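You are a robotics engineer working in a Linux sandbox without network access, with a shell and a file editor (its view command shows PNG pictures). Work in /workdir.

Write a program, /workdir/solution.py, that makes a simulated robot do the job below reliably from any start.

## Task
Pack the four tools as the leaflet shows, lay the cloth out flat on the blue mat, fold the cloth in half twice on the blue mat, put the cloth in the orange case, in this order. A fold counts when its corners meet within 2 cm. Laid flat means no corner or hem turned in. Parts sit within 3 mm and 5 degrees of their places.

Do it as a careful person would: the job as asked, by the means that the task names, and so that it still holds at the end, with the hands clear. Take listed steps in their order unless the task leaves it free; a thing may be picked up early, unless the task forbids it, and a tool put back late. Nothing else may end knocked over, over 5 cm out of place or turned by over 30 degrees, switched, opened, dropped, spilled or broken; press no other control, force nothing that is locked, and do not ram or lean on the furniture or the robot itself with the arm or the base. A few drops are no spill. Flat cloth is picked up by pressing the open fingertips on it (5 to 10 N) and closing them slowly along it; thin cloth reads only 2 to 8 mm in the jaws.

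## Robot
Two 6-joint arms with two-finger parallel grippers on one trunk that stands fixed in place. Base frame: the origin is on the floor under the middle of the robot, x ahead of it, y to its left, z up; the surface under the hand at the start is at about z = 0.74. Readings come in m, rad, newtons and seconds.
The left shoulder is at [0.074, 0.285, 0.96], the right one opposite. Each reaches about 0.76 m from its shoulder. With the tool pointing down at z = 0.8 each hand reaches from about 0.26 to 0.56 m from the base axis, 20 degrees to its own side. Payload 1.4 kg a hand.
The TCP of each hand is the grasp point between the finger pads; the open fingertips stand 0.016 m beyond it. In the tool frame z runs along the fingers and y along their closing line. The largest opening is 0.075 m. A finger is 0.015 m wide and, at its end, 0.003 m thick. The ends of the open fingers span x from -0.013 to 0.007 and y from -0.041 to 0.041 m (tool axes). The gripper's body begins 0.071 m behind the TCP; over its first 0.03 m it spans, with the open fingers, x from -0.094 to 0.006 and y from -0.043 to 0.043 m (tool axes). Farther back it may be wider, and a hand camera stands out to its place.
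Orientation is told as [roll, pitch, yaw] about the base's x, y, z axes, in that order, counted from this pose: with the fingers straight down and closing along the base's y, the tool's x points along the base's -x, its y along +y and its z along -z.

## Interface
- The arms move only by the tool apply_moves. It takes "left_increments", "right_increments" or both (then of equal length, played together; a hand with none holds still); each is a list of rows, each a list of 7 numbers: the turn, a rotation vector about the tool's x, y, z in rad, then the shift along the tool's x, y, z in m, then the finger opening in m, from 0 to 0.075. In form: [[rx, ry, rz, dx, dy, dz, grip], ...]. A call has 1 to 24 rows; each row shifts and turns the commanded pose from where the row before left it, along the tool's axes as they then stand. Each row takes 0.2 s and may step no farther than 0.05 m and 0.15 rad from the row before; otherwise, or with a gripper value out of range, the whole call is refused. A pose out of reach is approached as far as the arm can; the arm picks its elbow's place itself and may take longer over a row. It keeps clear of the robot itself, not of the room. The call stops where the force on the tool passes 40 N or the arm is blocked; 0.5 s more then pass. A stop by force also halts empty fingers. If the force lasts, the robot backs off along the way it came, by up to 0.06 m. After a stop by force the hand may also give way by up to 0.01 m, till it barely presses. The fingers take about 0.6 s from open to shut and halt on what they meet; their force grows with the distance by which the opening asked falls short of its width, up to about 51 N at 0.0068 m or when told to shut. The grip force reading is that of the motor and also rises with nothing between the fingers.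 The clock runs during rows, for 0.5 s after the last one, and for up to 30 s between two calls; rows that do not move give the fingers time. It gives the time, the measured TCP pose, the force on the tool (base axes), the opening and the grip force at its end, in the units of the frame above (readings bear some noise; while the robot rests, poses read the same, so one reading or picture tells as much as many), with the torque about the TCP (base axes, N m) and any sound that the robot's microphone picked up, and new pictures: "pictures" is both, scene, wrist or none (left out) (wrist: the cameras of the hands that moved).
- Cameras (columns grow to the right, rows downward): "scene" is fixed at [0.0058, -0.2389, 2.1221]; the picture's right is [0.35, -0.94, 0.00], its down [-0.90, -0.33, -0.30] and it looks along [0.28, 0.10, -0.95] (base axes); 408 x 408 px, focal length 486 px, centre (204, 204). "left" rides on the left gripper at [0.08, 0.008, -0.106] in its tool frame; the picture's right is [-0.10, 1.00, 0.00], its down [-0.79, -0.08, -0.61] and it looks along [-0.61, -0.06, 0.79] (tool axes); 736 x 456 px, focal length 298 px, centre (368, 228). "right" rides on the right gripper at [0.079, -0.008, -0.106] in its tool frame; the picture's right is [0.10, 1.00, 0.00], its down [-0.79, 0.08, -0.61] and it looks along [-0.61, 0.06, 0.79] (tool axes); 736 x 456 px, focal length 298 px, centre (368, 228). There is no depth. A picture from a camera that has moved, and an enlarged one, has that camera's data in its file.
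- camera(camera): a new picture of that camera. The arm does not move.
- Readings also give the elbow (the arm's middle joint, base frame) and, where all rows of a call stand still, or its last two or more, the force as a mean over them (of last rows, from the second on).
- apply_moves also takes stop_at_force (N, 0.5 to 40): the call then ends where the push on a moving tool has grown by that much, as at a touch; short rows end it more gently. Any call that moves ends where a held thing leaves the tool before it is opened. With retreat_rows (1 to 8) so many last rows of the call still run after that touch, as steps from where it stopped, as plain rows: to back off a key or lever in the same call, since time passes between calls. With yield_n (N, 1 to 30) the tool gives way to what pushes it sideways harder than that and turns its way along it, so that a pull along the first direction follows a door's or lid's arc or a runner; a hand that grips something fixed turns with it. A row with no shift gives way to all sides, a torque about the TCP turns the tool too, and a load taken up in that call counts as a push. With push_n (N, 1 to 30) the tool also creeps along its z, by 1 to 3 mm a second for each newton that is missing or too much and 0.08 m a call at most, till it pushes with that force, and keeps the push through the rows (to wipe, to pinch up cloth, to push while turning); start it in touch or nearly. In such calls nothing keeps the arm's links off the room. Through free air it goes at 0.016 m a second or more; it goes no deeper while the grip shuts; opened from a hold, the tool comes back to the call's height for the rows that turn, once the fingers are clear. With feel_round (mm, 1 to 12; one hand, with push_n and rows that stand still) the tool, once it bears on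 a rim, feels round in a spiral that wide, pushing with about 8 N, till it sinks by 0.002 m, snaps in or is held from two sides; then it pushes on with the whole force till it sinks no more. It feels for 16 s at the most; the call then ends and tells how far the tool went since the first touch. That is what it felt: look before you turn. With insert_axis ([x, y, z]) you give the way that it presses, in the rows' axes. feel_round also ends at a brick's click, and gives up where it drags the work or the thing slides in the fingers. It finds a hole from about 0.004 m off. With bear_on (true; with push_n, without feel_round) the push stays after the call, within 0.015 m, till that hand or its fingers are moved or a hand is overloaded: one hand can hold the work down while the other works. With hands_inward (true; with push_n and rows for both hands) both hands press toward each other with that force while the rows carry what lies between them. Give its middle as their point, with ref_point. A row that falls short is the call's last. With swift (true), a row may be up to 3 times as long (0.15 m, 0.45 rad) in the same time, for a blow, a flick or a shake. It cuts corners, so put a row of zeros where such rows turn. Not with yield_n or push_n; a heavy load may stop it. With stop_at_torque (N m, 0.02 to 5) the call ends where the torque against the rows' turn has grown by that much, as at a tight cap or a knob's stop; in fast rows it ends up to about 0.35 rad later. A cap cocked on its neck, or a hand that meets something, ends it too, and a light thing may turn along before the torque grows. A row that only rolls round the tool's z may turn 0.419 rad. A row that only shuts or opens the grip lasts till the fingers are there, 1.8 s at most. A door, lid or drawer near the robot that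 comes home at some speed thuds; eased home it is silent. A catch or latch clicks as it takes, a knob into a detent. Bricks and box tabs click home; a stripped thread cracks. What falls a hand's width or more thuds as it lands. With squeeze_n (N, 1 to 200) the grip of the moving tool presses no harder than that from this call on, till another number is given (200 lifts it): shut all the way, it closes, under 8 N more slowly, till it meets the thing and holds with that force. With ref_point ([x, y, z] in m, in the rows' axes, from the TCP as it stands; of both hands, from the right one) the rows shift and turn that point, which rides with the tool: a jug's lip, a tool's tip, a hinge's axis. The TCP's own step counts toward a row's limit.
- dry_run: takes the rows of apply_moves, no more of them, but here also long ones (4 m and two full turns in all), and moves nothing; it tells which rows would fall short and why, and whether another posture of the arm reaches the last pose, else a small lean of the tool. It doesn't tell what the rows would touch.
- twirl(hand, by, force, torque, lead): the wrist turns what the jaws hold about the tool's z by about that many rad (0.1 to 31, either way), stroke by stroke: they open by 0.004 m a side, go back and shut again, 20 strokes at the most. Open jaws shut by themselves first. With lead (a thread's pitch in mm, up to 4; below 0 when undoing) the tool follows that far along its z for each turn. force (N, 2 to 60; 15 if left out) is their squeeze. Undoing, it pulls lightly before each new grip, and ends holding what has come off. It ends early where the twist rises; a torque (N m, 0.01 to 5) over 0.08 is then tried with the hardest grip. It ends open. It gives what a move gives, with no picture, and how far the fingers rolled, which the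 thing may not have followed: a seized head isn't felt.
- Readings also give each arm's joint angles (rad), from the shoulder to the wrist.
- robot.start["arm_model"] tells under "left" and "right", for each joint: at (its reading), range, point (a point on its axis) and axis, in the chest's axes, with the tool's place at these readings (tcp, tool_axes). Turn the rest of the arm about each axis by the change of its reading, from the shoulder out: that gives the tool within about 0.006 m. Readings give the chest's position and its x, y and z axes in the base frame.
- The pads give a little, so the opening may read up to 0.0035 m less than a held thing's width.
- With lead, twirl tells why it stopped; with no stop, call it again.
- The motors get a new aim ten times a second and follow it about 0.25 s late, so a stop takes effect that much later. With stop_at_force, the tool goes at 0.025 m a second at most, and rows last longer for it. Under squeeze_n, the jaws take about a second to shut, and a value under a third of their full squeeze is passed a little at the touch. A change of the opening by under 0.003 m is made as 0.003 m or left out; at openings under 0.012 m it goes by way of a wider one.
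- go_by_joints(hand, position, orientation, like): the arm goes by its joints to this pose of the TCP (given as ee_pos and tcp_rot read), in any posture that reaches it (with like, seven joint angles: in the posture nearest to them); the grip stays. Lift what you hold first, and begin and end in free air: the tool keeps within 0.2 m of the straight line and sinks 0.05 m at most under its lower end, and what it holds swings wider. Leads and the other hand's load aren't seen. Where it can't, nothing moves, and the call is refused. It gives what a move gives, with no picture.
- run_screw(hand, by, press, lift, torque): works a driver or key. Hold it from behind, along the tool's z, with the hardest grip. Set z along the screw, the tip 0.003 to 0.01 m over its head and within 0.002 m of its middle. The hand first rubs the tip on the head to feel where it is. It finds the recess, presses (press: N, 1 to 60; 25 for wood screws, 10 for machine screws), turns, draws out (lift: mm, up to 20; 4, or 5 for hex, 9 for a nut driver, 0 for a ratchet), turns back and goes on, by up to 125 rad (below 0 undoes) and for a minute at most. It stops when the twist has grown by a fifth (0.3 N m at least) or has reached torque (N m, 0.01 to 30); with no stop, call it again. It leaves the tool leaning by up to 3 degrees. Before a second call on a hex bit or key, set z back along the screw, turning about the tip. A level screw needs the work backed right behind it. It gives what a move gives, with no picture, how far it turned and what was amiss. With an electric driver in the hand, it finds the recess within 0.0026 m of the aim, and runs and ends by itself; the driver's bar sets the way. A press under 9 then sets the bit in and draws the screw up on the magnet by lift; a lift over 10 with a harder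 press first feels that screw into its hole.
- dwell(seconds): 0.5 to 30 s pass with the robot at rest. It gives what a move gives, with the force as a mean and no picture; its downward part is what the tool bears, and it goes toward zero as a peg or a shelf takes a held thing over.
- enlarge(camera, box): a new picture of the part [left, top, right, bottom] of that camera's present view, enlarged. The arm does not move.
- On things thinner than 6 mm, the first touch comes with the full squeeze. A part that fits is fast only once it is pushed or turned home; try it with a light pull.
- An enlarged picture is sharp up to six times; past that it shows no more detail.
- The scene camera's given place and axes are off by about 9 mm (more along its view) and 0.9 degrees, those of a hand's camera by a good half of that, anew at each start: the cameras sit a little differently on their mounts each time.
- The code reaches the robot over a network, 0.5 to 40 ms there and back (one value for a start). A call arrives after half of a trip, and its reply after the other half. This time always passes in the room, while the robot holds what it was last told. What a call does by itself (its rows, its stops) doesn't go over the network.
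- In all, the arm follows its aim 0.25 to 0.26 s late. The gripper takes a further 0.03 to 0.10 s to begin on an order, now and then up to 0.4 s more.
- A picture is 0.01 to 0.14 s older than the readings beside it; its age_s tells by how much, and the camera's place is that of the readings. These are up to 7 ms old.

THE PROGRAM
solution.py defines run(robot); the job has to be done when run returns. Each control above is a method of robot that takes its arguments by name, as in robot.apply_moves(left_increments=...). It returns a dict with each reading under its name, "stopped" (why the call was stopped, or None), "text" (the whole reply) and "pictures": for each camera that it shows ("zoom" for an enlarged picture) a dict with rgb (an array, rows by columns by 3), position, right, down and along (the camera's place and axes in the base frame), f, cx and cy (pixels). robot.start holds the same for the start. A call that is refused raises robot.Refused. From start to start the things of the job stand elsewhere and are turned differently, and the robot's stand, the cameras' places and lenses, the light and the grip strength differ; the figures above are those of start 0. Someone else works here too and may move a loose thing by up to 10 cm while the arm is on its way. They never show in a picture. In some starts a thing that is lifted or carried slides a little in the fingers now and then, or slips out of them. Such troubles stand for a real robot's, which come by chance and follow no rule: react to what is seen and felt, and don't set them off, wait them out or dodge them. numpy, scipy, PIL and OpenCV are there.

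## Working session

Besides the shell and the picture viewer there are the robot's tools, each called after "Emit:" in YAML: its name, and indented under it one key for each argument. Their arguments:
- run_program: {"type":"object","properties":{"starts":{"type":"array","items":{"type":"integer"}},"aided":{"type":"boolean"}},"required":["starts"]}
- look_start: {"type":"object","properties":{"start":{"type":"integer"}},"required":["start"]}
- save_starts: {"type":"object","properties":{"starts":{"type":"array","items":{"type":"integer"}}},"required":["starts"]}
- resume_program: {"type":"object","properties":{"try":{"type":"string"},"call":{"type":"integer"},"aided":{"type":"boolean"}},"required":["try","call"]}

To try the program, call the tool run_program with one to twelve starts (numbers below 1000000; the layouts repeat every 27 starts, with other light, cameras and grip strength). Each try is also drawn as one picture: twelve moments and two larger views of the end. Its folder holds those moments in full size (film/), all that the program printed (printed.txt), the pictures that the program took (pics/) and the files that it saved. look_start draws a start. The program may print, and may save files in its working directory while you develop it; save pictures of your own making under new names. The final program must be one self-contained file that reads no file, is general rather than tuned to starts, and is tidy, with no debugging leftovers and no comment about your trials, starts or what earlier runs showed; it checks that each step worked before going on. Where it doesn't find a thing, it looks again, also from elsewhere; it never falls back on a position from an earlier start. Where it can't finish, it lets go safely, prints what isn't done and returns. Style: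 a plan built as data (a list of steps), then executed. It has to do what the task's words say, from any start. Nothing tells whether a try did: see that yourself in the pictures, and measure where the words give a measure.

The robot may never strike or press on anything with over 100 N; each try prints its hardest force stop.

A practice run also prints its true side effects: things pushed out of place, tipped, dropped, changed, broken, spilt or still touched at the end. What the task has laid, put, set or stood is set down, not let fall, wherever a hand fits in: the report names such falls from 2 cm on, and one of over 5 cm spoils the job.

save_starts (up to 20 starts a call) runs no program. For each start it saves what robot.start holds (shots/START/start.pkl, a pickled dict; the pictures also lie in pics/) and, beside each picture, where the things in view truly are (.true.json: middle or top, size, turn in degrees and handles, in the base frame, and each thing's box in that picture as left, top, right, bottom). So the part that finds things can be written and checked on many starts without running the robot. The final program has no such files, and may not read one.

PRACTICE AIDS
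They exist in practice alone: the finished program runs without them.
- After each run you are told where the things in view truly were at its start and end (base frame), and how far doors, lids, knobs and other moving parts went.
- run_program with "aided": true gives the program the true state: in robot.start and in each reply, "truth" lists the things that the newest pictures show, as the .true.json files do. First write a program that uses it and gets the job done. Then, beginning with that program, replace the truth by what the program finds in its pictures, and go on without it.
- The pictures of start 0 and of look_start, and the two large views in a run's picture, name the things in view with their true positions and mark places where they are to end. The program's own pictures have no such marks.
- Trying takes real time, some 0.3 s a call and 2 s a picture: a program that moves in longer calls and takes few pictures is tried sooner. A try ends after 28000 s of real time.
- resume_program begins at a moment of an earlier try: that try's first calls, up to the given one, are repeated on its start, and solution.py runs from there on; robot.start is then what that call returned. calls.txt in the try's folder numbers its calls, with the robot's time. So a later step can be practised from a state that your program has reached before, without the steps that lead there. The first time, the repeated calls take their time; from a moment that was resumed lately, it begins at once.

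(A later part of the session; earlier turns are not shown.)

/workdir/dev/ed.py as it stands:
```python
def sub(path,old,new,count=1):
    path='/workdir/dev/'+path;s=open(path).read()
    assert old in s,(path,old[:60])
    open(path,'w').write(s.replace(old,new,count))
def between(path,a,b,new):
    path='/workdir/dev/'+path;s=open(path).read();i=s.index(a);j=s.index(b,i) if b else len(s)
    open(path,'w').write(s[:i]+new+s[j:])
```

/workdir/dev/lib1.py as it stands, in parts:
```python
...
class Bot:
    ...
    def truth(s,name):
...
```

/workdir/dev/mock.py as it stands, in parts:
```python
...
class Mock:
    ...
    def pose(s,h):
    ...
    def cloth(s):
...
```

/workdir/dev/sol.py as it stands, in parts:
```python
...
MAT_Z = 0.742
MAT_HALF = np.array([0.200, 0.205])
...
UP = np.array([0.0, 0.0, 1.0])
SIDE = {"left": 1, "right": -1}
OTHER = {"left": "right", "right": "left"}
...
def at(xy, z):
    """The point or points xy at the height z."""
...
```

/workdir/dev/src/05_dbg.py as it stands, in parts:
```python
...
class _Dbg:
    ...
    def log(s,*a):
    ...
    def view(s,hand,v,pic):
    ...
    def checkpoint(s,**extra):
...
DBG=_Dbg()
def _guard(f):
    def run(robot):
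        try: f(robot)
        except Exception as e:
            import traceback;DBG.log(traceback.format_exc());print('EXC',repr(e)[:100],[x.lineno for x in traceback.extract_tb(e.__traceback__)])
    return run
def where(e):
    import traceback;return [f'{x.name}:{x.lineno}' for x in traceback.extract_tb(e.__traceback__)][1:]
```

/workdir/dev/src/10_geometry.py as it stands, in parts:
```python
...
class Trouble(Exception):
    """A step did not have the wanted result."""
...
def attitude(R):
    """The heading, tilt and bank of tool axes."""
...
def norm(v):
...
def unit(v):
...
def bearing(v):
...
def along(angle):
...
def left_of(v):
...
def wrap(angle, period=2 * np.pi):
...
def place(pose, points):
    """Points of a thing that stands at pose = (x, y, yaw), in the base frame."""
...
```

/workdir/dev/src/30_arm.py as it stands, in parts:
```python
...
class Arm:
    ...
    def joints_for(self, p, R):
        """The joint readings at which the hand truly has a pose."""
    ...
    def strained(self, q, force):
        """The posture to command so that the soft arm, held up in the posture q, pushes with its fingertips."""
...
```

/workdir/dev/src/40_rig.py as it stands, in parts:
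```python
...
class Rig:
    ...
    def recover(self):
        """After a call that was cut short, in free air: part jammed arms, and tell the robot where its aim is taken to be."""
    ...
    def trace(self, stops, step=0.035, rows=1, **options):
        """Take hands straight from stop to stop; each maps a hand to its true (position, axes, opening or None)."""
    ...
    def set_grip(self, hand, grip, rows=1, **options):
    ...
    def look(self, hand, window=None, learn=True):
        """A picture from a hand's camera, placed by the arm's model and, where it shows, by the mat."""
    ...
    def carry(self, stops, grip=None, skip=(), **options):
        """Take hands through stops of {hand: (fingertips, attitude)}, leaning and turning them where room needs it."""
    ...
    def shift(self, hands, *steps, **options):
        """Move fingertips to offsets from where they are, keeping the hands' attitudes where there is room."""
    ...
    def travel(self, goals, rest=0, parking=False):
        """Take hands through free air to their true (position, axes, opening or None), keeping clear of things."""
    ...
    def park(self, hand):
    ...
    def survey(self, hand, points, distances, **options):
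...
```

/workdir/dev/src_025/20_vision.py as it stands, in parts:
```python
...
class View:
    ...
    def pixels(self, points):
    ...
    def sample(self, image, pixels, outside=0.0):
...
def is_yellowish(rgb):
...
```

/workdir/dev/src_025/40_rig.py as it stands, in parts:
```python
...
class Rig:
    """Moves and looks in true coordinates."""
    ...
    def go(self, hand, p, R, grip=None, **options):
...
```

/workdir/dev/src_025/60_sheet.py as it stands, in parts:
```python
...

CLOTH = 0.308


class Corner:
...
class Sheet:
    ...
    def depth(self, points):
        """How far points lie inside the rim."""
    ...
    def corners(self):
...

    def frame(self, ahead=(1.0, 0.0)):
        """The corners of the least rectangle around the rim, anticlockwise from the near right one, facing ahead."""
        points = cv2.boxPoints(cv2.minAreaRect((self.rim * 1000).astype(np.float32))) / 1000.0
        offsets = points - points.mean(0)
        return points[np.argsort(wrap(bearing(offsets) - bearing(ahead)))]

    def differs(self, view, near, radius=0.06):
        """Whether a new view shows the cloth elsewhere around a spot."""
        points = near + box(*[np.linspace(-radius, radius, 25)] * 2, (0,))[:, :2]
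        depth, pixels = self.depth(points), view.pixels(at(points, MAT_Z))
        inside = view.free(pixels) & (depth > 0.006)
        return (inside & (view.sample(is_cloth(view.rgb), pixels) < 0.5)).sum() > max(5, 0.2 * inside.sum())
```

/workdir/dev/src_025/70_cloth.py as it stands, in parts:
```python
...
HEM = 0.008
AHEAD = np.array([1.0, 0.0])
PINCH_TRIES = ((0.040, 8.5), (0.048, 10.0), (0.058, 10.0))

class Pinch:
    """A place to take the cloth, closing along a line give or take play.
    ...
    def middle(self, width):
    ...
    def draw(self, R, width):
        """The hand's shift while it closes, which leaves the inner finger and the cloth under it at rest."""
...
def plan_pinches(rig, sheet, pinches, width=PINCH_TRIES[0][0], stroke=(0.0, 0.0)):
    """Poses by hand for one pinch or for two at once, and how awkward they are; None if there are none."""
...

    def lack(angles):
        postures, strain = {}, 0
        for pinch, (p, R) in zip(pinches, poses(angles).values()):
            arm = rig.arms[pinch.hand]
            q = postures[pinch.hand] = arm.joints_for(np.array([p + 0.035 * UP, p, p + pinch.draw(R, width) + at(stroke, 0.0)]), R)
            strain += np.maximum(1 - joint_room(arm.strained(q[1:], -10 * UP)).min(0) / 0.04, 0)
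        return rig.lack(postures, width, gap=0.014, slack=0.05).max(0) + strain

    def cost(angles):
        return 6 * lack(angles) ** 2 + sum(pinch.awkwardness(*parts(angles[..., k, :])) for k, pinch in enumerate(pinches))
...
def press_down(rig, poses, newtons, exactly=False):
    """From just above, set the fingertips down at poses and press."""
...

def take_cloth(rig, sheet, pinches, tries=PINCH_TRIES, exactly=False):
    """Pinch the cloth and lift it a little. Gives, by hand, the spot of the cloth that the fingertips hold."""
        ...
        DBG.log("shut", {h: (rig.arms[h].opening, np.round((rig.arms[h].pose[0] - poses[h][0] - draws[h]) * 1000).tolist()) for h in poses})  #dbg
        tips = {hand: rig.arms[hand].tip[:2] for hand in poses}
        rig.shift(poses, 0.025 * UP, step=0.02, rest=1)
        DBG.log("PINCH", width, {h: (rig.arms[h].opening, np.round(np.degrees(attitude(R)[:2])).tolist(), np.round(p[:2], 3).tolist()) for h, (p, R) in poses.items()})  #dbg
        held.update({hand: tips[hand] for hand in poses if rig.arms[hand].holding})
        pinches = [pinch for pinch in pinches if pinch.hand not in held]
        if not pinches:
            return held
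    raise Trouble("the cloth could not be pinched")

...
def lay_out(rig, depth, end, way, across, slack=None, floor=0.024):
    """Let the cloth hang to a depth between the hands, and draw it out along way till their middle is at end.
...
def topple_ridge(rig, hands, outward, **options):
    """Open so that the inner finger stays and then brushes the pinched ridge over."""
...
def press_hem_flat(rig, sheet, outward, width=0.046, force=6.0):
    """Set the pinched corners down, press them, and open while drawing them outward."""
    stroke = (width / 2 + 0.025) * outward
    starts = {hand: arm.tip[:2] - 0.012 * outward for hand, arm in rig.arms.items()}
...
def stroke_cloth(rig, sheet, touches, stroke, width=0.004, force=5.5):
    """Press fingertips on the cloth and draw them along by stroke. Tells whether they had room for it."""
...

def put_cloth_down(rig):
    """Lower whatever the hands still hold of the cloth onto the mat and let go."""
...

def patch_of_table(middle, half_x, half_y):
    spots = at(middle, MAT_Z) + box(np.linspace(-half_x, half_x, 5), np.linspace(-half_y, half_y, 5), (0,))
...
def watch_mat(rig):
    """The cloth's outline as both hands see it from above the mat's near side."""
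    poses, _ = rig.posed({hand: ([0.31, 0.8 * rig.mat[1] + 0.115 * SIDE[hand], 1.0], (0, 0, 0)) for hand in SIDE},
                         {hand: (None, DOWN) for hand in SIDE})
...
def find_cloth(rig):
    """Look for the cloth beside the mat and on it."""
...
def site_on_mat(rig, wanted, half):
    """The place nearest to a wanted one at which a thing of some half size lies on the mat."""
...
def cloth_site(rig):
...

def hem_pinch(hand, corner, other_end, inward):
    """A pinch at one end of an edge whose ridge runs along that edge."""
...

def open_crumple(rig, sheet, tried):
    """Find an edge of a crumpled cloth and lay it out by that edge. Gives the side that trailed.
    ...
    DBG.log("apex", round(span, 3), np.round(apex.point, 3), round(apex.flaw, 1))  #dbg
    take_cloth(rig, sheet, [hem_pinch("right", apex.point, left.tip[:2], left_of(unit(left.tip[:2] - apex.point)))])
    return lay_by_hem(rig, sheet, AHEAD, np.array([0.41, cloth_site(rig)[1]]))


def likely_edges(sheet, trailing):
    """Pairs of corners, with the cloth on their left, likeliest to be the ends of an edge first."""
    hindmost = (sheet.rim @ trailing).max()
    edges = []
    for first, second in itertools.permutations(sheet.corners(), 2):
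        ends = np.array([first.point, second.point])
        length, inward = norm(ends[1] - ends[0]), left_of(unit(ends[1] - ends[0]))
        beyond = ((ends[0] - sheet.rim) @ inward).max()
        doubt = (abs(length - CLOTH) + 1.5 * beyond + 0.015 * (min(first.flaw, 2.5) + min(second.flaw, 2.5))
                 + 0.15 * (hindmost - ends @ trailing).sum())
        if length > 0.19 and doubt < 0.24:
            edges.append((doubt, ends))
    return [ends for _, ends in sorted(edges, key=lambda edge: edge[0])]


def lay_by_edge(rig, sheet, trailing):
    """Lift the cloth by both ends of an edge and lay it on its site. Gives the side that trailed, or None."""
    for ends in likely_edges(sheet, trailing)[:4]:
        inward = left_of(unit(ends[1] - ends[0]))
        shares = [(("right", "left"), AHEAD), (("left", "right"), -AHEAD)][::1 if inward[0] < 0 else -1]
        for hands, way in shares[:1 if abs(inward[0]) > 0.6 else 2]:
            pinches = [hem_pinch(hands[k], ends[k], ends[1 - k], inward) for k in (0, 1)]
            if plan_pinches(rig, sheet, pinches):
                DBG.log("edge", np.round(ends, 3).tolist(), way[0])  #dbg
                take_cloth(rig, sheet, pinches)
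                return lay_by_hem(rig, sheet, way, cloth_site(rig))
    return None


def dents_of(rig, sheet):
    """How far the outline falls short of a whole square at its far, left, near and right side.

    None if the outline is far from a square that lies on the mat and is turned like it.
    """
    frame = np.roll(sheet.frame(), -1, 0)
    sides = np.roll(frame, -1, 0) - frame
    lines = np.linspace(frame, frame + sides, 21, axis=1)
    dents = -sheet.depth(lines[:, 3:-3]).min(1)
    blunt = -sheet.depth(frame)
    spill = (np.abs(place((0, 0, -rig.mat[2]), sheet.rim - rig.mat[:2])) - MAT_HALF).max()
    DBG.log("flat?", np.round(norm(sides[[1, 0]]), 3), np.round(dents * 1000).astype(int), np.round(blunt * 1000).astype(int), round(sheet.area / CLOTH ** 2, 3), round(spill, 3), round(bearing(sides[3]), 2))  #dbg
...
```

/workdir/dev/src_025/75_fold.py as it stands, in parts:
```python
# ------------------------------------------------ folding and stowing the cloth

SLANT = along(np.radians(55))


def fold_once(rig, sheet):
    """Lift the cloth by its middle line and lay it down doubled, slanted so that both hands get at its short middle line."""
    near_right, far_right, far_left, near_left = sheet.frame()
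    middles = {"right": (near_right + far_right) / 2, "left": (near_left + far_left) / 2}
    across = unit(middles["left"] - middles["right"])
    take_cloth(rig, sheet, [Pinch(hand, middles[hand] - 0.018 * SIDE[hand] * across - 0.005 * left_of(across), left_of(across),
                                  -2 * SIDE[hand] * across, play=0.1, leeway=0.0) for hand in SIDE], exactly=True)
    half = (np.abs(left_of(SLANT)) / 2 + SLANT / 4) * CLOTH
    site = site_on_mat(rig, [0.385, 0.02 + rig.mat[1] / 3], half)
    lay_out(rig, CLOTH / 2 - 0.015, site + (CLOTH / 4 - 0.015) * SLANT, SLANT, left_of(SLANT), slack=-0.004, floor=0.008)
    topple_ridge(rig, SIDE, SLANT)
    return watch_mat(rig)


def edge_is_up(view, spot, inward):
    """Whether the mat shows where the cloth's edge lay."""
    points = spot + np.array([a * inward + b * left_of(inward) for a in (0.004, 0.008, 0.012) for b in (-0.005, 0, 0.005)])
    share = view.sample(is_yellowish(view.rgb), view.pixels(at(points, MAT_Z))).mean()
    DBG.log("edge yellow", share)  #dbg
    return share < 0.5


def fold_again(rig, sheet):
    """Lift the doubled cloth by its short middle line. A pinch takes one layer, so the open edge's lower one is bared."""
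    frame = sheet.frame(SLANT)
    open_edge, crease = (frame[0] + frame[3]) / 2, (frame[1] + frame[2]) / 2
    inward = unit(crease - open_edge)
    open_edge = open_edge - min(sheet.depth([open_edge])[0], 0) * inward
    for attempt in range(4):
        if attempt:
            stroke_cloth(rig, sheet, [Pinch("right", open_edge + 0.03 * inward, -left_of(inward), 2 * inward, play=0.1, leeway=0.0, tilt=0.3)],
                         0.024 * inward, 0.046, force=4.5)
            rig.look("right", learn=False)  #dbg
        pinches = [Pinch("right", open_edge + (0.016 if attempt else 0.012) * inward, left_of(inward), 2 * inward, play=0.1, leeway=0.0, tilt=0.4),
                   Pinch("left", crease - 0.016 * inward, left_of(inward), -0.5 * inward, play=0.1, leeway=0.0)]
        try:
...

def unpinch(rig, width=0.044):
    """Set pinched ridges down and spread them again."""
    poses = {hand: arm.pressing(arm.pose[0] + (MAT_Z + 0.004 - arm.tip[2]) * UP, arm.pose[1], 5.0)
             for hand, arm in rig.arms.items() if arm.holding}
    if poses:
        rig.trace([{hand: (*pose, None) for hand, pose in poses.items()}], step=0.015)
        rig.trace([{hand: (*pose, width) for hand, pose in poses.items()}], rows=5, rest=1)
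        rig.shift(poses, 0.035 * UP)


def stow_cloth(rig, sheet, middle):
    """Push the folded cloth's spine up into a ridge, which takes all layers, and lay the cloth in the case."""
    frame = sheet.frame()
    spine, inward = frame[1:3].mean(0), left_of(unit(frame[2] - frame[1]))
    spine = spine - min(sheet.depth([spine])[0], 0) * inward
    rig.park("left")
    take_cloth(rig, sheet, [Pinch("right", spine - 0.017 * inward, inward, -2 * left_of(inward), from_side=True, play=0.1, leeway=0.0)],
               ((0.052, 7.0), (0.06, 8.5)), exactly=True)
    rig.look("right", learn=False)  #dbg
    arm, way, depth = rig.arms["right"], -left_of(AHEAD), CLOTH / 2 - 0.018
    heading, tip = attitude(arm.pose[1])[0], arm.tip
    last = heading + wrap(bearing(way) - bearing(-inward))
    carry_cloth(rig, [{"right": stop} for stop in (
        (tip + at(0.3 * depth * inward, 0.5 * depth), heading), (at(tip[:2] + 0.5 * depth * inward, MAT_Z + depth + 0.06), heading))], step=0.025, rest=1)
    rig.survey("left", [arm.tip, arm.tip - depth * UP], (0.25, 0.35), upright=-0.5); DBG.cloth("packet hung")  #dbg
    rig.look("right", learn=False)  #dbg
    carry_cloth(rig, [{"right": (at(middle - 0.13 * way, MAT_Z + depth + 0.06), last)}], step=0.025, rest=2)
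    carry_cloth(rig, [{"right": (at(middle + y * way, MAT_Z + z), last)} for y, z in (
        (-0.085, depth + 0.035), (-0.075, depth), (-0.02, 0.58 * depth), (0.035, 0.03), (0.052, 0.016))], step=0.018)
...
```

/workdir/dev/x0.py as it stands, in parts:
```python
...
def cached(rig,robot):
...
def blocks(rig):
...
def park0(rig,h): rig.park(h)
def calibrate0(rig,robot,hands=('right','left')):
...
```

```bash
cd /workdir/dev && python - <<'EOF'
from ed import *
C='src/70_cloth.py'
sub('src/60_sheet.py','CLOTH = 0.308\n','CLOTH = 0.308\nAHEAD = np.array([1.0, 0.0])\n')
sub(C,'AHEAD = np.array([1.0, 0.0])\n','')
between('src/60_sheet.py','    def frame(','    def differs(','''    def frame(self, ahead=AHEAD):
        """The corners of the least rectangle around the rim, anticlockwise from the near right one, facing ahead."""
        points = cv2.boxPoints(cv2.minAreaRect((self.rim * 1000).astype(np.float32))) / 1000.0
        offsets = points - points.mean(0)
        return points[np.argsort(wrap(bearing(offsets) - bearing(ahead)))]

    def quad(self, ahead=AHEAD):
        """The rim's outermost points toward the frame's corners."""
        frame = self.frame(ahead)
        outward = unit(frame - np.roll(frame, 1, 0)) + unit(frame - np.roll(frame, -1, 0))
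        return self.rim[(self.rim @ outward.T).argmax(0)]

    def sides(self, ahead=AHEAD):
        """The lengths of the quad's right, far, left and near side, and how far the rim caves in and bulges at each."""
        quad = self.quad(ahead)
        depths = self.depth(np.linspace(quad, np.roll(quad, -1, 0), 21, axis=1)[:, 2:-2])
        DBG.log("sides", *[np.round(x * 1000).astype(int) for x in (norm(np.roll(quad, -1, 0) - quad), -depths.min(1), depths.max(1))], round(self.area / CLOTH ** 2, 3), np.round(self.middle, 3))  #dbg
        return norm(np.roll(quad, -1, 0) - quad), -depths.min(1), depths.max(1)

''')
between(C,'    def lack(angles):','    def cost(angles):','''    def lack(angles):
        postures, commands = {}, {}
        for pinch, (p, R) in zip(pinches, poses(angles).values()):
            arm = rig.arms[pinch.hand]
            q = arm.joints_for(np.array([p + 0.035 * UP, p, p + pinch.draw(R, width) + at(stroke, 0.0)]), R)
            postures[pinch.hand], commands[pinch.hand] = q, np.concatenate([q[:1], arm.strained(q[1:], -10 * UP)])
        return rig.lack(postures, width, gap=0.014, slack=0.05, commands=commands).max(0)

''')
between(C,'def take_cloth(','        tips = {hand: rig.arms[hand].tip[:2]','''def close_on_cloth(rig, poses, draws, width, force):
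    """Shut the pressing fingers slowly; if the robot stops, press again before going on."""
    def pressing(shares, grip):
        return {hand: (*rig.arms[hand].pressing(p + shares[hand] * draws[hand], R, force, 100 * draws[hand]), grip)
                for hand, (p, R) in poses.items()}

    for _ in range(3):
        if rig.trace([pressing(dict.fromkeys(poses, 1.0), 0.0)], rows=7, rest=3):
            break
        rig.trace([pressing({hand: 1 - rig.arms[hand].grip / width for hand in poses}, None)], rows=2)
    DBG.log("shut", {h: (rig.arms[h].opening, np.round((rig.arms[h].pose[0] - poses[h][0] - draws[h]) * 1000).tolist()) for h in poses})  #dbg


def take_cloth(rig, sheet, pinches, tries=PINCH_TRIES, exactly=False):
    """Pinch the cloth and lift it a little."""
    for width, force in tries:
        plan = plan_pinches(rig, sheet, pinches, width)
        if plan is None:
            break
        poses = plan[0]
        rig.travel({hand: (p + 0.035 * UP, R, width) for hand, (p, R) in poses.items()})
        for hand, (p, R) in poses.items():
            if sheet.differs(rig.look(hand, learn=False), p[:2]):
                raise Trouble("the cloth has been moved")
        press_down(rig, poses, force, exactly)
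        close_on_cloth(rig, poses, {pinch.hand: pinch.draw(poses[pinch.hand][1], width) for pinch in pinches}, width, force)
''')
sub(C,'''        tips = {hand: rig.arms[hand].tip[:2] for hand in poses}
''','')
sub(C,'''        held.update({hand: tips[hand] for hand in poses if rig.arms[hand].holding})
        pinches = [pinch for pinch in pinches if pinch.hand not in held]
        if not pinches:
            return held
''','''        pinches = [pinch for pinch in pinches if not rig.arms[pinch.hand].holding]
        if not pinches:
            return
''')
sub(C,'stroke = (width / 2 + 0.025) * outward','stroke = (width / 2 + 0.012) * outward')
between(C,'def put_cloth_down(','def patch_of_table(','''def unpinch(rig, width=0.044):
    """Set pinched ridges down and spread them again."""
    poses = {hand: arm.pressing(arm.pose[0] + (MAT_Z + 0.004 - arm.tip[2]) * UP, arm.pose[1], 5.0)
             for hand, arm in rig.arms.items() if arm.holding}
    if poses:
        rig.trace([{hand: (*pose, None) for hand, pose in poses.items()}], step=0.015)
        rig.trace([{hand: (*pose, width) for hand, pose in poses.items()}], rows=5, rest=1)
        rig.shift(poses, 0.05 * UP)


def put_cloth_down(rig):
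    """Lower whatever the hands still hold of the cloth onto the mat and let go."""
    rig.recover()
    holding = [hand for hand, arm in rig.arms.items() if arm.holding]
    if all(rig.arms[hand].tip[2] < 0.80 for hand in holding):
        return unpinch(rig)
    for hand in holding:
        arm = rig.arms[hand]
        if not rig.arms[OTHER[hand]].holding:
            rig.park(OTHER[hand])
        near_mat = np.clip(arm.tip[:2], rig.mat[:2] - [0.06, 0.12], rig.mat[:2] + [0.12, 0.2])
        stops = np.linspace(arm.tip, at(near_mat, MAT_Z + 0.02), 5)[1:]
        rig.carry([{hand: (tip, (attitude(arm.pose[1])[0], 0, 0))} for tip in stops])
        rig.set_grip(hand, 0.03, rest=1)
        rig.shift([hand], 0.07 * UP)


''')
sub(C,'([0.31, 0.8 * rig.mat[1]','([0.285, 0.8 * rig.mat[1]')
between(C,'def hem_pinch(','def open_crumple(','''def hem_pinch(hand, corner, other_end, inward, doubled):
    """A pinch at one end of an edge whose ridge runs along that edge; farther in, it takes only the top layer."""
    deep = 0.022 * (doubled and corner.angle > 1.15)
    way = unit(other_end - corner.point)
    return Pinch(hand, corner.point + (0.014 + deep) * way + deep * inward, inward, 0.3 * way, from_side=True, leeway=0.024)


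def lay_by_hem(rig, sheet, way):
    """Lay the cloth, held at both ends of an edge, at its site or a little beyond. Gives the side that trailed."""
    hem, site = 0.048, cloth_site(rig) + 0.04 * np.maximum(way, 0)
    lay_out(rig, CLOTH - hem, site + way * (CLOTH / 2 - hem - 0.012), way, left_of(AHEAD))
    press_hem_flat(rig, sheet, way)
    return -way


''')
sub(C,'''    take_cloth(rig, sheet, [hem_pinch("right", apex.point, left.tip[:2], left_of(unit(left.tip[:2] - apex.point)))])
    return lay_by_hem(rig, sheet, AHEAD, np.array([0.41, cloth_site(rig)[1]]))
''','''    inward = left_of(unit(left.tip[:2] - apex.point))
    take_cloth(rig, sheet, [hem_pinch("right", apex, left.tip[:2], inward, span > 1.12 * CLOTH)])
    return lay_by_hem(rig, sheet, AHEAD)
''')
between(C,'def likely_edges(',None,'''def likely_edges(sheet, trailing):
    """Pairs of corners, with the cloth on their left, likeliest to be the ends of an edge first."""
    hindmost = (sheet.rim @ trailing).max()
    edges = []
    for first, second in itertools.permutations(sheet.corners(), 2):
        ends = np.array([first.point, second.point])
        length, inward = norm(ends[1] - ends[0]), left_of(unit(ends[1] - ends[0]))
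        beyond = ((ends[0] - sheet.rim) @ inward).max()
        doubt = (2 * abs(length - CLOTH) + 1.2 * beyond + 0.02 * (min(first.flaw, 2.5) + min(second.flaw, 2.5))
                 + 0.1 * (hindmost - ends @ trailing).sum())
        if length > 0.19 and doubt < 0.3:
            edges.append((doubt, first, second))
    return [edge[1:] for edge in sorted(edges, key=lambda edge: edge[0])]


def lay_by_edge(rig, sheet, trailing):
    """Lift the cloth by both ends of an edge and lay it on its site. Gives the side that trailed, or None."""
    for ends in likely_edges(sheet, trailing)[:4]:
        inward = left_of(unit(ends[1].point - ends[0].point))
        shares = [(("right", "left"), AHEAD), (("left", "right"), -AHEAD)][::1 if inward[0] < 0 else -1]
        for hands, way in shares[:1 if abs(inward[0]) > 0.6 else 2]:
            pinches = [hem_pinch(hands[k], ends[k], ends[1 - k].point, inward, sheet.area < 0.62 * CLOTH ** 2) for k in (0, 1)]
            if plan_pinches(rig, sheet, pinches):
                DBG.log("edge", np.round([c.point for c in ends], 3).tolist(), way[0])  #dbg
                take_cloth(rig, sheet, pinches)
                return lay_by_hem(rig, sheet, way)
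    return None


def slide_cloth(rig, sheet, stroke):
    """Press on the edge that faces a way and draw the cloth along, which also unrolls what is turned under behind."""
    way = unit(stroke)
    right, left = sheet.quad(way)[1:3]
    shares = ({hand: 0.5 + 0.28 * SIDE[hand] * np.sign(way[0]) for hand in SIDE} if abs(way[0]) > 0.7
              else {"left" if way[1] > 0 else "right": 0.5})
    DBG.log("slide", np.round(stroke, 3))  #dbg
    return stroke_cloth(rig, sheet, [Pinch(hand, right + share * (left - right) - 0.014 * way, unit(left - right), play=0.4, leeway=0.03)
                                     for hand, share in shares.items()], stroke, 0.07, 6.0)


def overhang(rig, sheet):
    """How far the cloth reaches over the mat's border, along x and along y."""
    return (np.abs(place((0, 0, -rig.mat[2]), sheet.rim - rig.mat[:2])) - MAT_HALF).max(0)


def spread_cloth(rig, sheet):
    """Lay the cloth out, again and again if need be, till its outline is a whole square on the mat."""
    tried, slides = [], 0
    trailing = -AHEAD if (np.abs(sheet.middle - rig.mat[:2]) < MAT_HALF).all() else None
    for _ in range(16):
        lengths, dents, bulges = sheet.sides()
        frame, offset = sheet.frame(), cloth_site(rig) - sheet.middle
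        square = (sheet.area > 0.88 * CLOTH ** 2 and lengths.min() > CLOTH - 0.05 and lengths.max() < CLOTH + 0.025
                  and abs(bearing(frame[1] - frame[0])) < 0.25)
        flat = (square and sheet.area > 0.96 * CLOTH ** 2 and lengths.min() > CLOTH - 0.013 and dents.max() < 0.009
                and bulges.max() < 0.013)
        astray = np.maximum(overhang(rig, sheet) + 0.003, np.abs(offset) - 0.04)
        if flat and astray.max() < 0:
            return sheet
        stroke = None
        if flat:
            stroke = np.clip(offset, -0.07, 0.07) * np.eye(2)[astray.argmax()]
        elif square and slides < 2 and trailing is not None and lengths[1::2].max() > CLOTH - 0.013:
            stroke = 0.05 * trailing
        try:
            slides += 1
            if stroke is None or slides > 4 or not slide_cloth(rig, sheet, stroke):
                slides = 0
                trailing = None if trailing is None else lay_by_edge(rig, sheet, trailing)
                if trailing is None:
                    trailing = open_crumple(rig, sheet, tried)
        except Trouble as trouble:
            DBG.log("TROUBLE", trouble, where(trouble))  #dbg
            put_cloth_down(rig)
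            trailing = AHEAD if trailing is None else trailing
        sheet = watch_mat(rig)
        DBG.checkpoint(sheet_views=[v.n for v in sheet.views], trailing=trailing)  #dbg
    raise Trouble("the cloth does not lie flat")


''')
open('src/75_fold.py','w').write('''# ------------------------------------------------ folding and stowing the cloth

SLANT = along(np.radians(55))


def check_fold(sheet, ahead, breadth):
    """Make sure that the outline is half a cloth long toward ahead, and of the given breadth."""
    lengths, dents, _ = sheet.sides(ahead)
    errors = lengths - [CLOTH / 2, breadth, CLOTH / 2, breadth]
    if errors.min() < -0.03 or errors.max() > 0.025 or dents.max() > 0.02:
        raise Trouble("the fold is not neat")
    return sheet


def fold_once(rig, sheet):
    """Lift the cloth by its middle line and lay it down doubled, the lower layer a little the longer.

    It is laid at a slant, so that both hands get at its short middle line.
    """
    near_right, far_right, far_left, near_left = sheet.quad()
    middles = {"right": (near_right + far_right) / 2, "left": (near_left + far_left) / 2}
    across = unit(middles["left"] - middles["right"])
    take_cloth(rig, sheet, [Pinch(hand, middles[hand] - 0.018 * SIDE[hand] * across + 0.006 * left_of(across), left_of(across),
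                                  -2 * SIDE[hand] * across, play=0.1, leeway=0.0) for hand in SIDE], PINCH_TRIES[:1], exactly=True)
    if max(arm.opening for arm in rig.arms.values()) > 0.004:
        raise Trouble("the pinch is a wad")
    half = (np.abs(left_of(SLANT)) / 2 + SLANT / 4) * CLOTH
    site = site_on_mat(rig, [0.385, 0.02 + rig.mat[1] / 3], half)
    lay_out(rig, CLOTH / 2 - 0.015, site + (CLOTH / 4 - 0.015) * SLANT, SLANT, left_of(SLANT), slack=-0.004, floor=0.008)
    topple_ridge(rig, SIDE, SLANT)
    return check_fold(watch_mat(rig), SLANT, CLOTH)


def edge_is_up(view, spot, inward):
    """Whether the mat shows where the cloth's edge lay."""
    points = spot + np.array([a * inward + b * left_of(inward) for a in (0.004, 0.008, 0.012) for b in (-0.005, 0, 0.005)])
    share = view.sample(is_yellowish(view.rgb), view.pixels(at(points, MAT_Z))).mean()
    DBG.log("edge yellow", share)  #dbg
    return share < 0.5


def pinch_both_layers(rig, sheet, push_back):
    """Pinch both ends of the doubled cloth's short middle line; tell whether the open edge came up whole.

    A pinch takes only the layer that it stands on, so the upper layer may first have to be pushed back.
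    """
    frame = sheet.frame(SLANT)
    open_edge, crease = (frame[0] + frame[3]) / 2, (frame[1] + frame[2]) / 2
    inward = unit(crease - open_edge)
    open_edge = open_edge - min(sheet.depth([open_edge])[0], 0) * inward
    if push_back:
        stroke_cloth(rig, sheet, [Pinch("right", open_edge + 0.035 * inward, left_of(inward), 2 * inward, play=0.1, leeway=0.0, tilt=0.2)],
                     0.016 * inward, 0.046, force=4.0)
        rig.look("right", learn=False)  #dbg
    pinches = [Pinch("right", open_edge + 0.017 * inward, left_of(inward), 2 * inward, play=0.1, leeway=0.0, tilt=0.4),
               Pinch("left", crease - 0.016 * inward, left_of(inward), -0.5 * inward, play=0.1, leeway=0.0)]
    try:
        take_cloth(rig, sheet, pinches, PINCH_TRIES[:1], exactly=True)
    except Trouble as trouble:
        DBG.log("TROUBLE", trouble, where(trouble)); rig.look("right", learn=False)  #dbg
        return False
    return edge_is_up(rig.look("right", learn=False), open_edge, inward)


def fold_again(rig, sheet):
    """Lift the doubled cloth by its short middle line and lay it down in four layers."""
    for attempt in range(3):
        if pinch_both_layers(rig, sheet, push_back=attempt == 1):
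            break
        unpinch(rig)
        sheet = check_fold(watch_mat(rig), SLANT, CLOTH)
    else:
        raise Trouble("the lower layer could not be pinched")
    DBG.checkpoint()  #dbg
    site = site_on_mat(rig, [0.38, -0.02], CLOTH / 4 + 0.02)
    lay_out(rig, CLOTH / 2 - 0.015, site + (CLOTH / 4 - 0.015) * AHEAD, AHEAD, left_of(AHEAD), slack=-0.004, floor=0.012)
    for hand in SIDE: rig.look(hand, learn=False)  #dbg
    topple_ridge(rig, SIDE, AHEAD)
    return check_fold(watch_mat(rig), AHEAD, CLOTH / 2)


def stow_cloth(rig, sheet, middle):
    """Take the folded cloth at its closed corner, where all layers join, and lay it across the case's free floor."""
    rig.park("left")
    frame = sheet.frame()
    corner, way = sheet.quad()[2], unit(unit(frame[2] - frame[1]) + unit(frame[2] - frame[3]))
    take_cloth(rig, sheet, [Pinch("right", corner - 0.027 * way, left_of(way), 2 * way, play=0.1, leeway=0.004)], exactly=True)
    rig.look("right", learn=False)  #dbg
    arm, length = rig.arms["right"], CLOTH / np.sqrt(2) - 0.027
    tip, heading = arm.tip, attitude(arm.pose[1])[0]
    rig.carry([{"right": (at(tip[:2] - back * way, MAT_Z + z), (heading, tilt, 0))} for back, z, tilt in (
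        (0.02, 0.08, 0.35), (0.06, 0.15, 0.65), (0.1, length + 0.07, 0.8))], step=0.025, rest=1)
    rig.survey("left", [arm.tip, arm.tip - length * UP], (0.25, 0.35), upright=-0.5); DBG.cloth("packet hung")  #dbg
    heading = np.pi / 4 * (1 if middle[1] > -0.3 else -1)
    free_corner = middle - along(heading) * CLOTH / np.sqrt(8)
    rig.carry([{"right": (at(free_corner + 0.015 * along(heading), MAT_Z + length + 0.07), (heading, 0.8, 0))}], step=0.025, rest=2)
    rig.look("right", learn=False); DBG.cloth("over case")  #dbg
    rig.carry([{"right": (at(free_corner + share * length * along(heading), MAT_Z + z), (heading, tilt, 0))} for share, z, tilt in (
        (0.1, length, 0.8), (0.38, 0.14, 0.7), (0.7, 0.08, 0.55), (0.93, 0.04, 0.4), (1.02, 0.022, 0.3))], step=0.018)
    rig.look("right", learn=False); DBG.cloth("in case")  #dbg
    unpinch(rig, 0.04)
    DBG.cloth("stowed")  #dbg


''')
open('e16.py','w').write('''def run(robot):
    rig=Rig(robot)
    if not cached(rig,robot): calibrate0(rig,robot)
    else: park0(rig,'left');park0(rig,'right')
    blocks(rig)
    global watch_mat
    w0=watch_mat
    def watch_mat(rig):
        if DBG.t>LIMIT: raise RuntimeError('time')
        return w0(rig)
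    sheet=find_cloth(rig)
    for k in range(4):
        sheet=spread_cloth(rig,sheet);DBG.log('FLAT');DBG.cloth('flat')
        try:
            sheet=fold_once(rig,sheet);DBG.cloth('once');DBG.checkpoint()
            sheet=fold_again(rig,sheet);DBG.cloth('twice');DBG.checkpoint()
            break
        except Trouble as e:
            DBG.log('TROUBLE',e,where(e));DBG.cloth('failed');put_cloth_down(rig);sheet=watch_mat(rig)
    else: return
    mid=np.array(DBG.truth['service case']['centre'][:2])-[0.037,0]
    stow_cloth(rig,sheet,mid)
    rig.survey('right',patch_of_table(mid,0.1,0.1),(0.2,0.3),upright=2)
LIMIT=430
''')
EOF
sed -i 's/if s.w\[.left.\]==s.w\[.right.\]==0.004 and/if s.w["left"]==s.w["right"]==0.07 and/' mock.py
python build.py x0.py e16.py && timeout 550 python mock.py 6 && grep -v "register\|settle\|travel\|viewp" /tmp/mock/dbg.txt | cut -c1-170 | tail -60
```

```text
6 sim 218 cpu 18
[46 64s 3r] plan [[-78.0, 0.0]] 0.0 0.0
[49 70s 3r] pressed {'right': [-2.0, -4.0, -0.0]}
[50 73s 3r] shut {'right': (0.002, [-2.0, -2.0, -0.0])}
[51 74s 3r] PINCH 0.04 {'right': (0.002, [-78.0, 0.0], [0.39, -0.005])}
[53 79s 4r] stretch 0.329 0.284
[53 79s 4r] cloth hung [[449, 260, 744], [419, -10, 744], [349, -50, 744], [309, 20, 744]] 0.22 0.807
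[54 83s 4r] cloth laid [[449, 260, 744], [419, -10, 744], [349, -50, 744], [309, 20, 744]] 0.22 0.807
[56 86s 4r] cloth released [[299, 190, 744], [281, -107, 744], [490, 42, 744], [490, 43, 744]] 0.22 0.807
[60 92s 5r] apex 0.293 [0.488 0.041] 0.7
[60 92s 5r] plan [[-218.0, 0.0]] 0.04 0.01
[63 95s 5r] pressed {'right': [-3.0, -4.0, -1.0]}
[64 98s 5r] shut {'right': (0.002, [-13.0, -16.0, -1.0])}
[65 99s 5r] PINCH 0.04 {'right': (0.002, [142.0, 0.0], [0.451, 0.036])}
[67 104s 6r] stretch 0.279 0.278
[68 105s 6r] stretch 0.333 0.286
[68 105s 6r] cloth hung [[299, 190, 744], [281, -107, 744], [490, 42, 744], [490, 43, 744]] 0.22 0.807
[69 110s 6r] cloth laid [[299, 190, 744], [281, -107, 744], [490, 42, 744], [490, 43, 744]] 0.22 0.807
[69 110s 7r] plan [[55.0, 6.0], [99.0, 14.0]] 0.0 0.78
[72 115s 7r] cloth released [[286, -129, 744], [576, -129, 744], [576, 179, 744], [286, 179, 744]] 0.22 0.807
[78 122s 7r] checkpoint 78 sheet_views trailing
[78 122s 7r] sides [287 304 287 303] [-3 -1 -1 -1] [3 4 3 3] 0.943 [0.431 0.025]
[78 122s 7r] slide [-0.05 -0.  ]
[78 122s 8r] plan [[3.0, -11.0], [0.0, -13.0]] 0.0 0.09
[81 126s 8r] pressed {'left': [1.0, 0.0, -2.0], 'right': [1.0, -1.0, -3.0]}
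[82 129s 8r] stroke 0.05 [-0.021 -0.021]
[83 130s 8r] cloth stroked [[277, -129, 744], [585, -129, 744], [585, 179, 744], [277, 179, 744]] 0.22 0.807
[89 135s 10r] checkpoint 89 sheet_views trailing
[89 135s 10r] sides [303 304 305 303] [-2 -2 -1 -1] [2 3 3 4] 1.0 [0.431 0.025]
[89 135s 10r] FLAT
[89 135s 10r] cloth flat [[277, -129, 744], [585, -129, 744], [585, 179, 744], [277, 179, 744]] 0.22 0.807
[89 135s 10r] plan [[-90.0, 0.0], [-270.0, 0.0]] 0.0 0.0
[94 142s 10r] pressed {'left': [-3.0, 0.0, -0.0], 'right': [-2.0, -2.0, -1.0]}
[95 145s 10r] shut {'left': (0.002, [-3.0, 0.0, -0.0]), 'right': (0.002, [-2.0, -2.0, -1.0])}
[96 146s 10r] PINCH 0.04 {'left': (0.002, [-90.0, 0.0], [0.425, 0.159]), 'right': (0.002, [90.0, 0.0], [0.426, -0.109])}
[97 150s 11r] cloth hung [[277, -129, 744], [585, -129, 744], [585, 179, 744], [277, 179, 744]] 0.22 0.807
[98 152s 11r] cloth laid [[277, -129, 744], [585, -129, 744], [585, 179, 744], [277, 179, 744]] 0.22 0.807
[100 156s 12r] cloth released [[486, -116, 744], [574, 10, 744], [322, 187, 744], [234, 61, 744]] 0.22 0.807
[103 160s 12r] sides [150 304 151 305] [-1 -1 -2 -1] [3 4 3 3] 0.502 [0.404 0.035]
[103 160s 12r] cloth once [[486, -116, 744], [574, 10, 744], [322, 187, 744], [234, 61, 744]] 0.22 0.807
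[104 161s 12r] checkpoint 104
[104 161s 12r] plan [[54.0, 35.0], [235.0, 19.0]] 0.0 0.17
[109 168s 13r] pressed {'right': [-5.0, -6.0, -4.0], 'left': [-4.0, 2.0, -3.0]}
[110 170s 13r] shut {'right': (0.002, [-5.0, -6.0, -4.0]), 'left': (0.002, [-4.0, 2.0, -3.0])}
[111 172s 13r] PINCH 0.04 {'right': (0.002, [54.0, 35.0], [0.365, -0.02]), 'left': (0.002, [-125.0, 19.0], [0.443, 0.09])}
[112 172s 13r] edge yellow 0.0
[113 172s 13r] checkpoint 113
[114 176s 14r] cloth hung [[486, -116, 744], [574, 10, 744], [322, 187, 744], [234, 61, 744]] 0.22 0.807
[115 179s 14r] cloth laid [[486, -116, 744], [574, 10, 744], [322, 187, 744], [234, 61, 744]] 0.22 0.807
[119 182s 15r] cloth released [[319, -97, 744], [473, -97, 744], [472, 57, 744], [318, 57, 744]] 0.22 0.807
[122 186s 16r] sides [152 149 150 150] [-2 -1 -2 -2] [4 3 2 3] 0.25 [ 0.395 -0.02 ]
[122 186s 16r] cloth twice [[319, -97, 744], [473, -97, 744], [472, 57, 744], [318, 57, 744]] 0.22 0.807
[123 186s 16r] checkpoint 123
[124 188s 16r] plan [[45.0, 8.0]] 0.0 0.02
[128 193s 16r] pressed {'right': [-3.0, -5.0, -2.0]}
[129 195s 16r] shut {'right': (0.002, [-3.0, -5.0, -2.0])}
[130 197s 16r] PINCH 0.04 {'right': (0.002, [45.0, 8.0], [0.445, 0.031])}
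[134 203s 16r] cloth packet hung [[319, -97, 744], [473, -97, 744], [472, 57, 744], [318, 57, 744]] 0.22 0.807
[136 206s 17r] cloth over case [[319, -97, 744], [473, -97, 744], [472, 57, 744], [318, 57, 744]] 0.22 0.807
[138 210s 17r] cloth in case [[319, -97, 744], [473, -97, 744], [472, 57, 744], [318, 57, 744]] 0.22 0.807
[141 215s 17r] cloth stowed [[319, -97, 744], [473, -97, 744], [472, 57, 744], [318, 57, 744]] 0.22 0.807
```

```bash
cd /workdir/dev && grep -h "] stroke" ../runs/025_*/dbg.txt | head -12 | cut -c1-80
```

```text
[89 165s 639r] stroke 0.028 [0.007 0.008]
[90 166s 643r] stroke 0.028 [0.006 0.005]
[91 167s 645r] stroke 0.028 [0.004 0.004]
[102 181s 668r] stroke 0.037 [0.011 0.015]
[103 182s 670r] stroke 0.037 [0.01  0.015]
[104 183s 673r] stroke 0.037 [0.01  0.015]
[184 302s 1010r] stroke 0.024 [-0.003]
[176 323s 1022r] stroke 0.05 [0.013 0.009]
[177 324s 1029r] stroke 0.05 [0.012 0.005]
[178 325s 1035r] stroke 0.05 [0.012 0.004]
[150 283s 1028r] stroke 0.048 [0.008 0.017]
[151 283s 1032r] stroke 0.048 [0.001 0.021]
```

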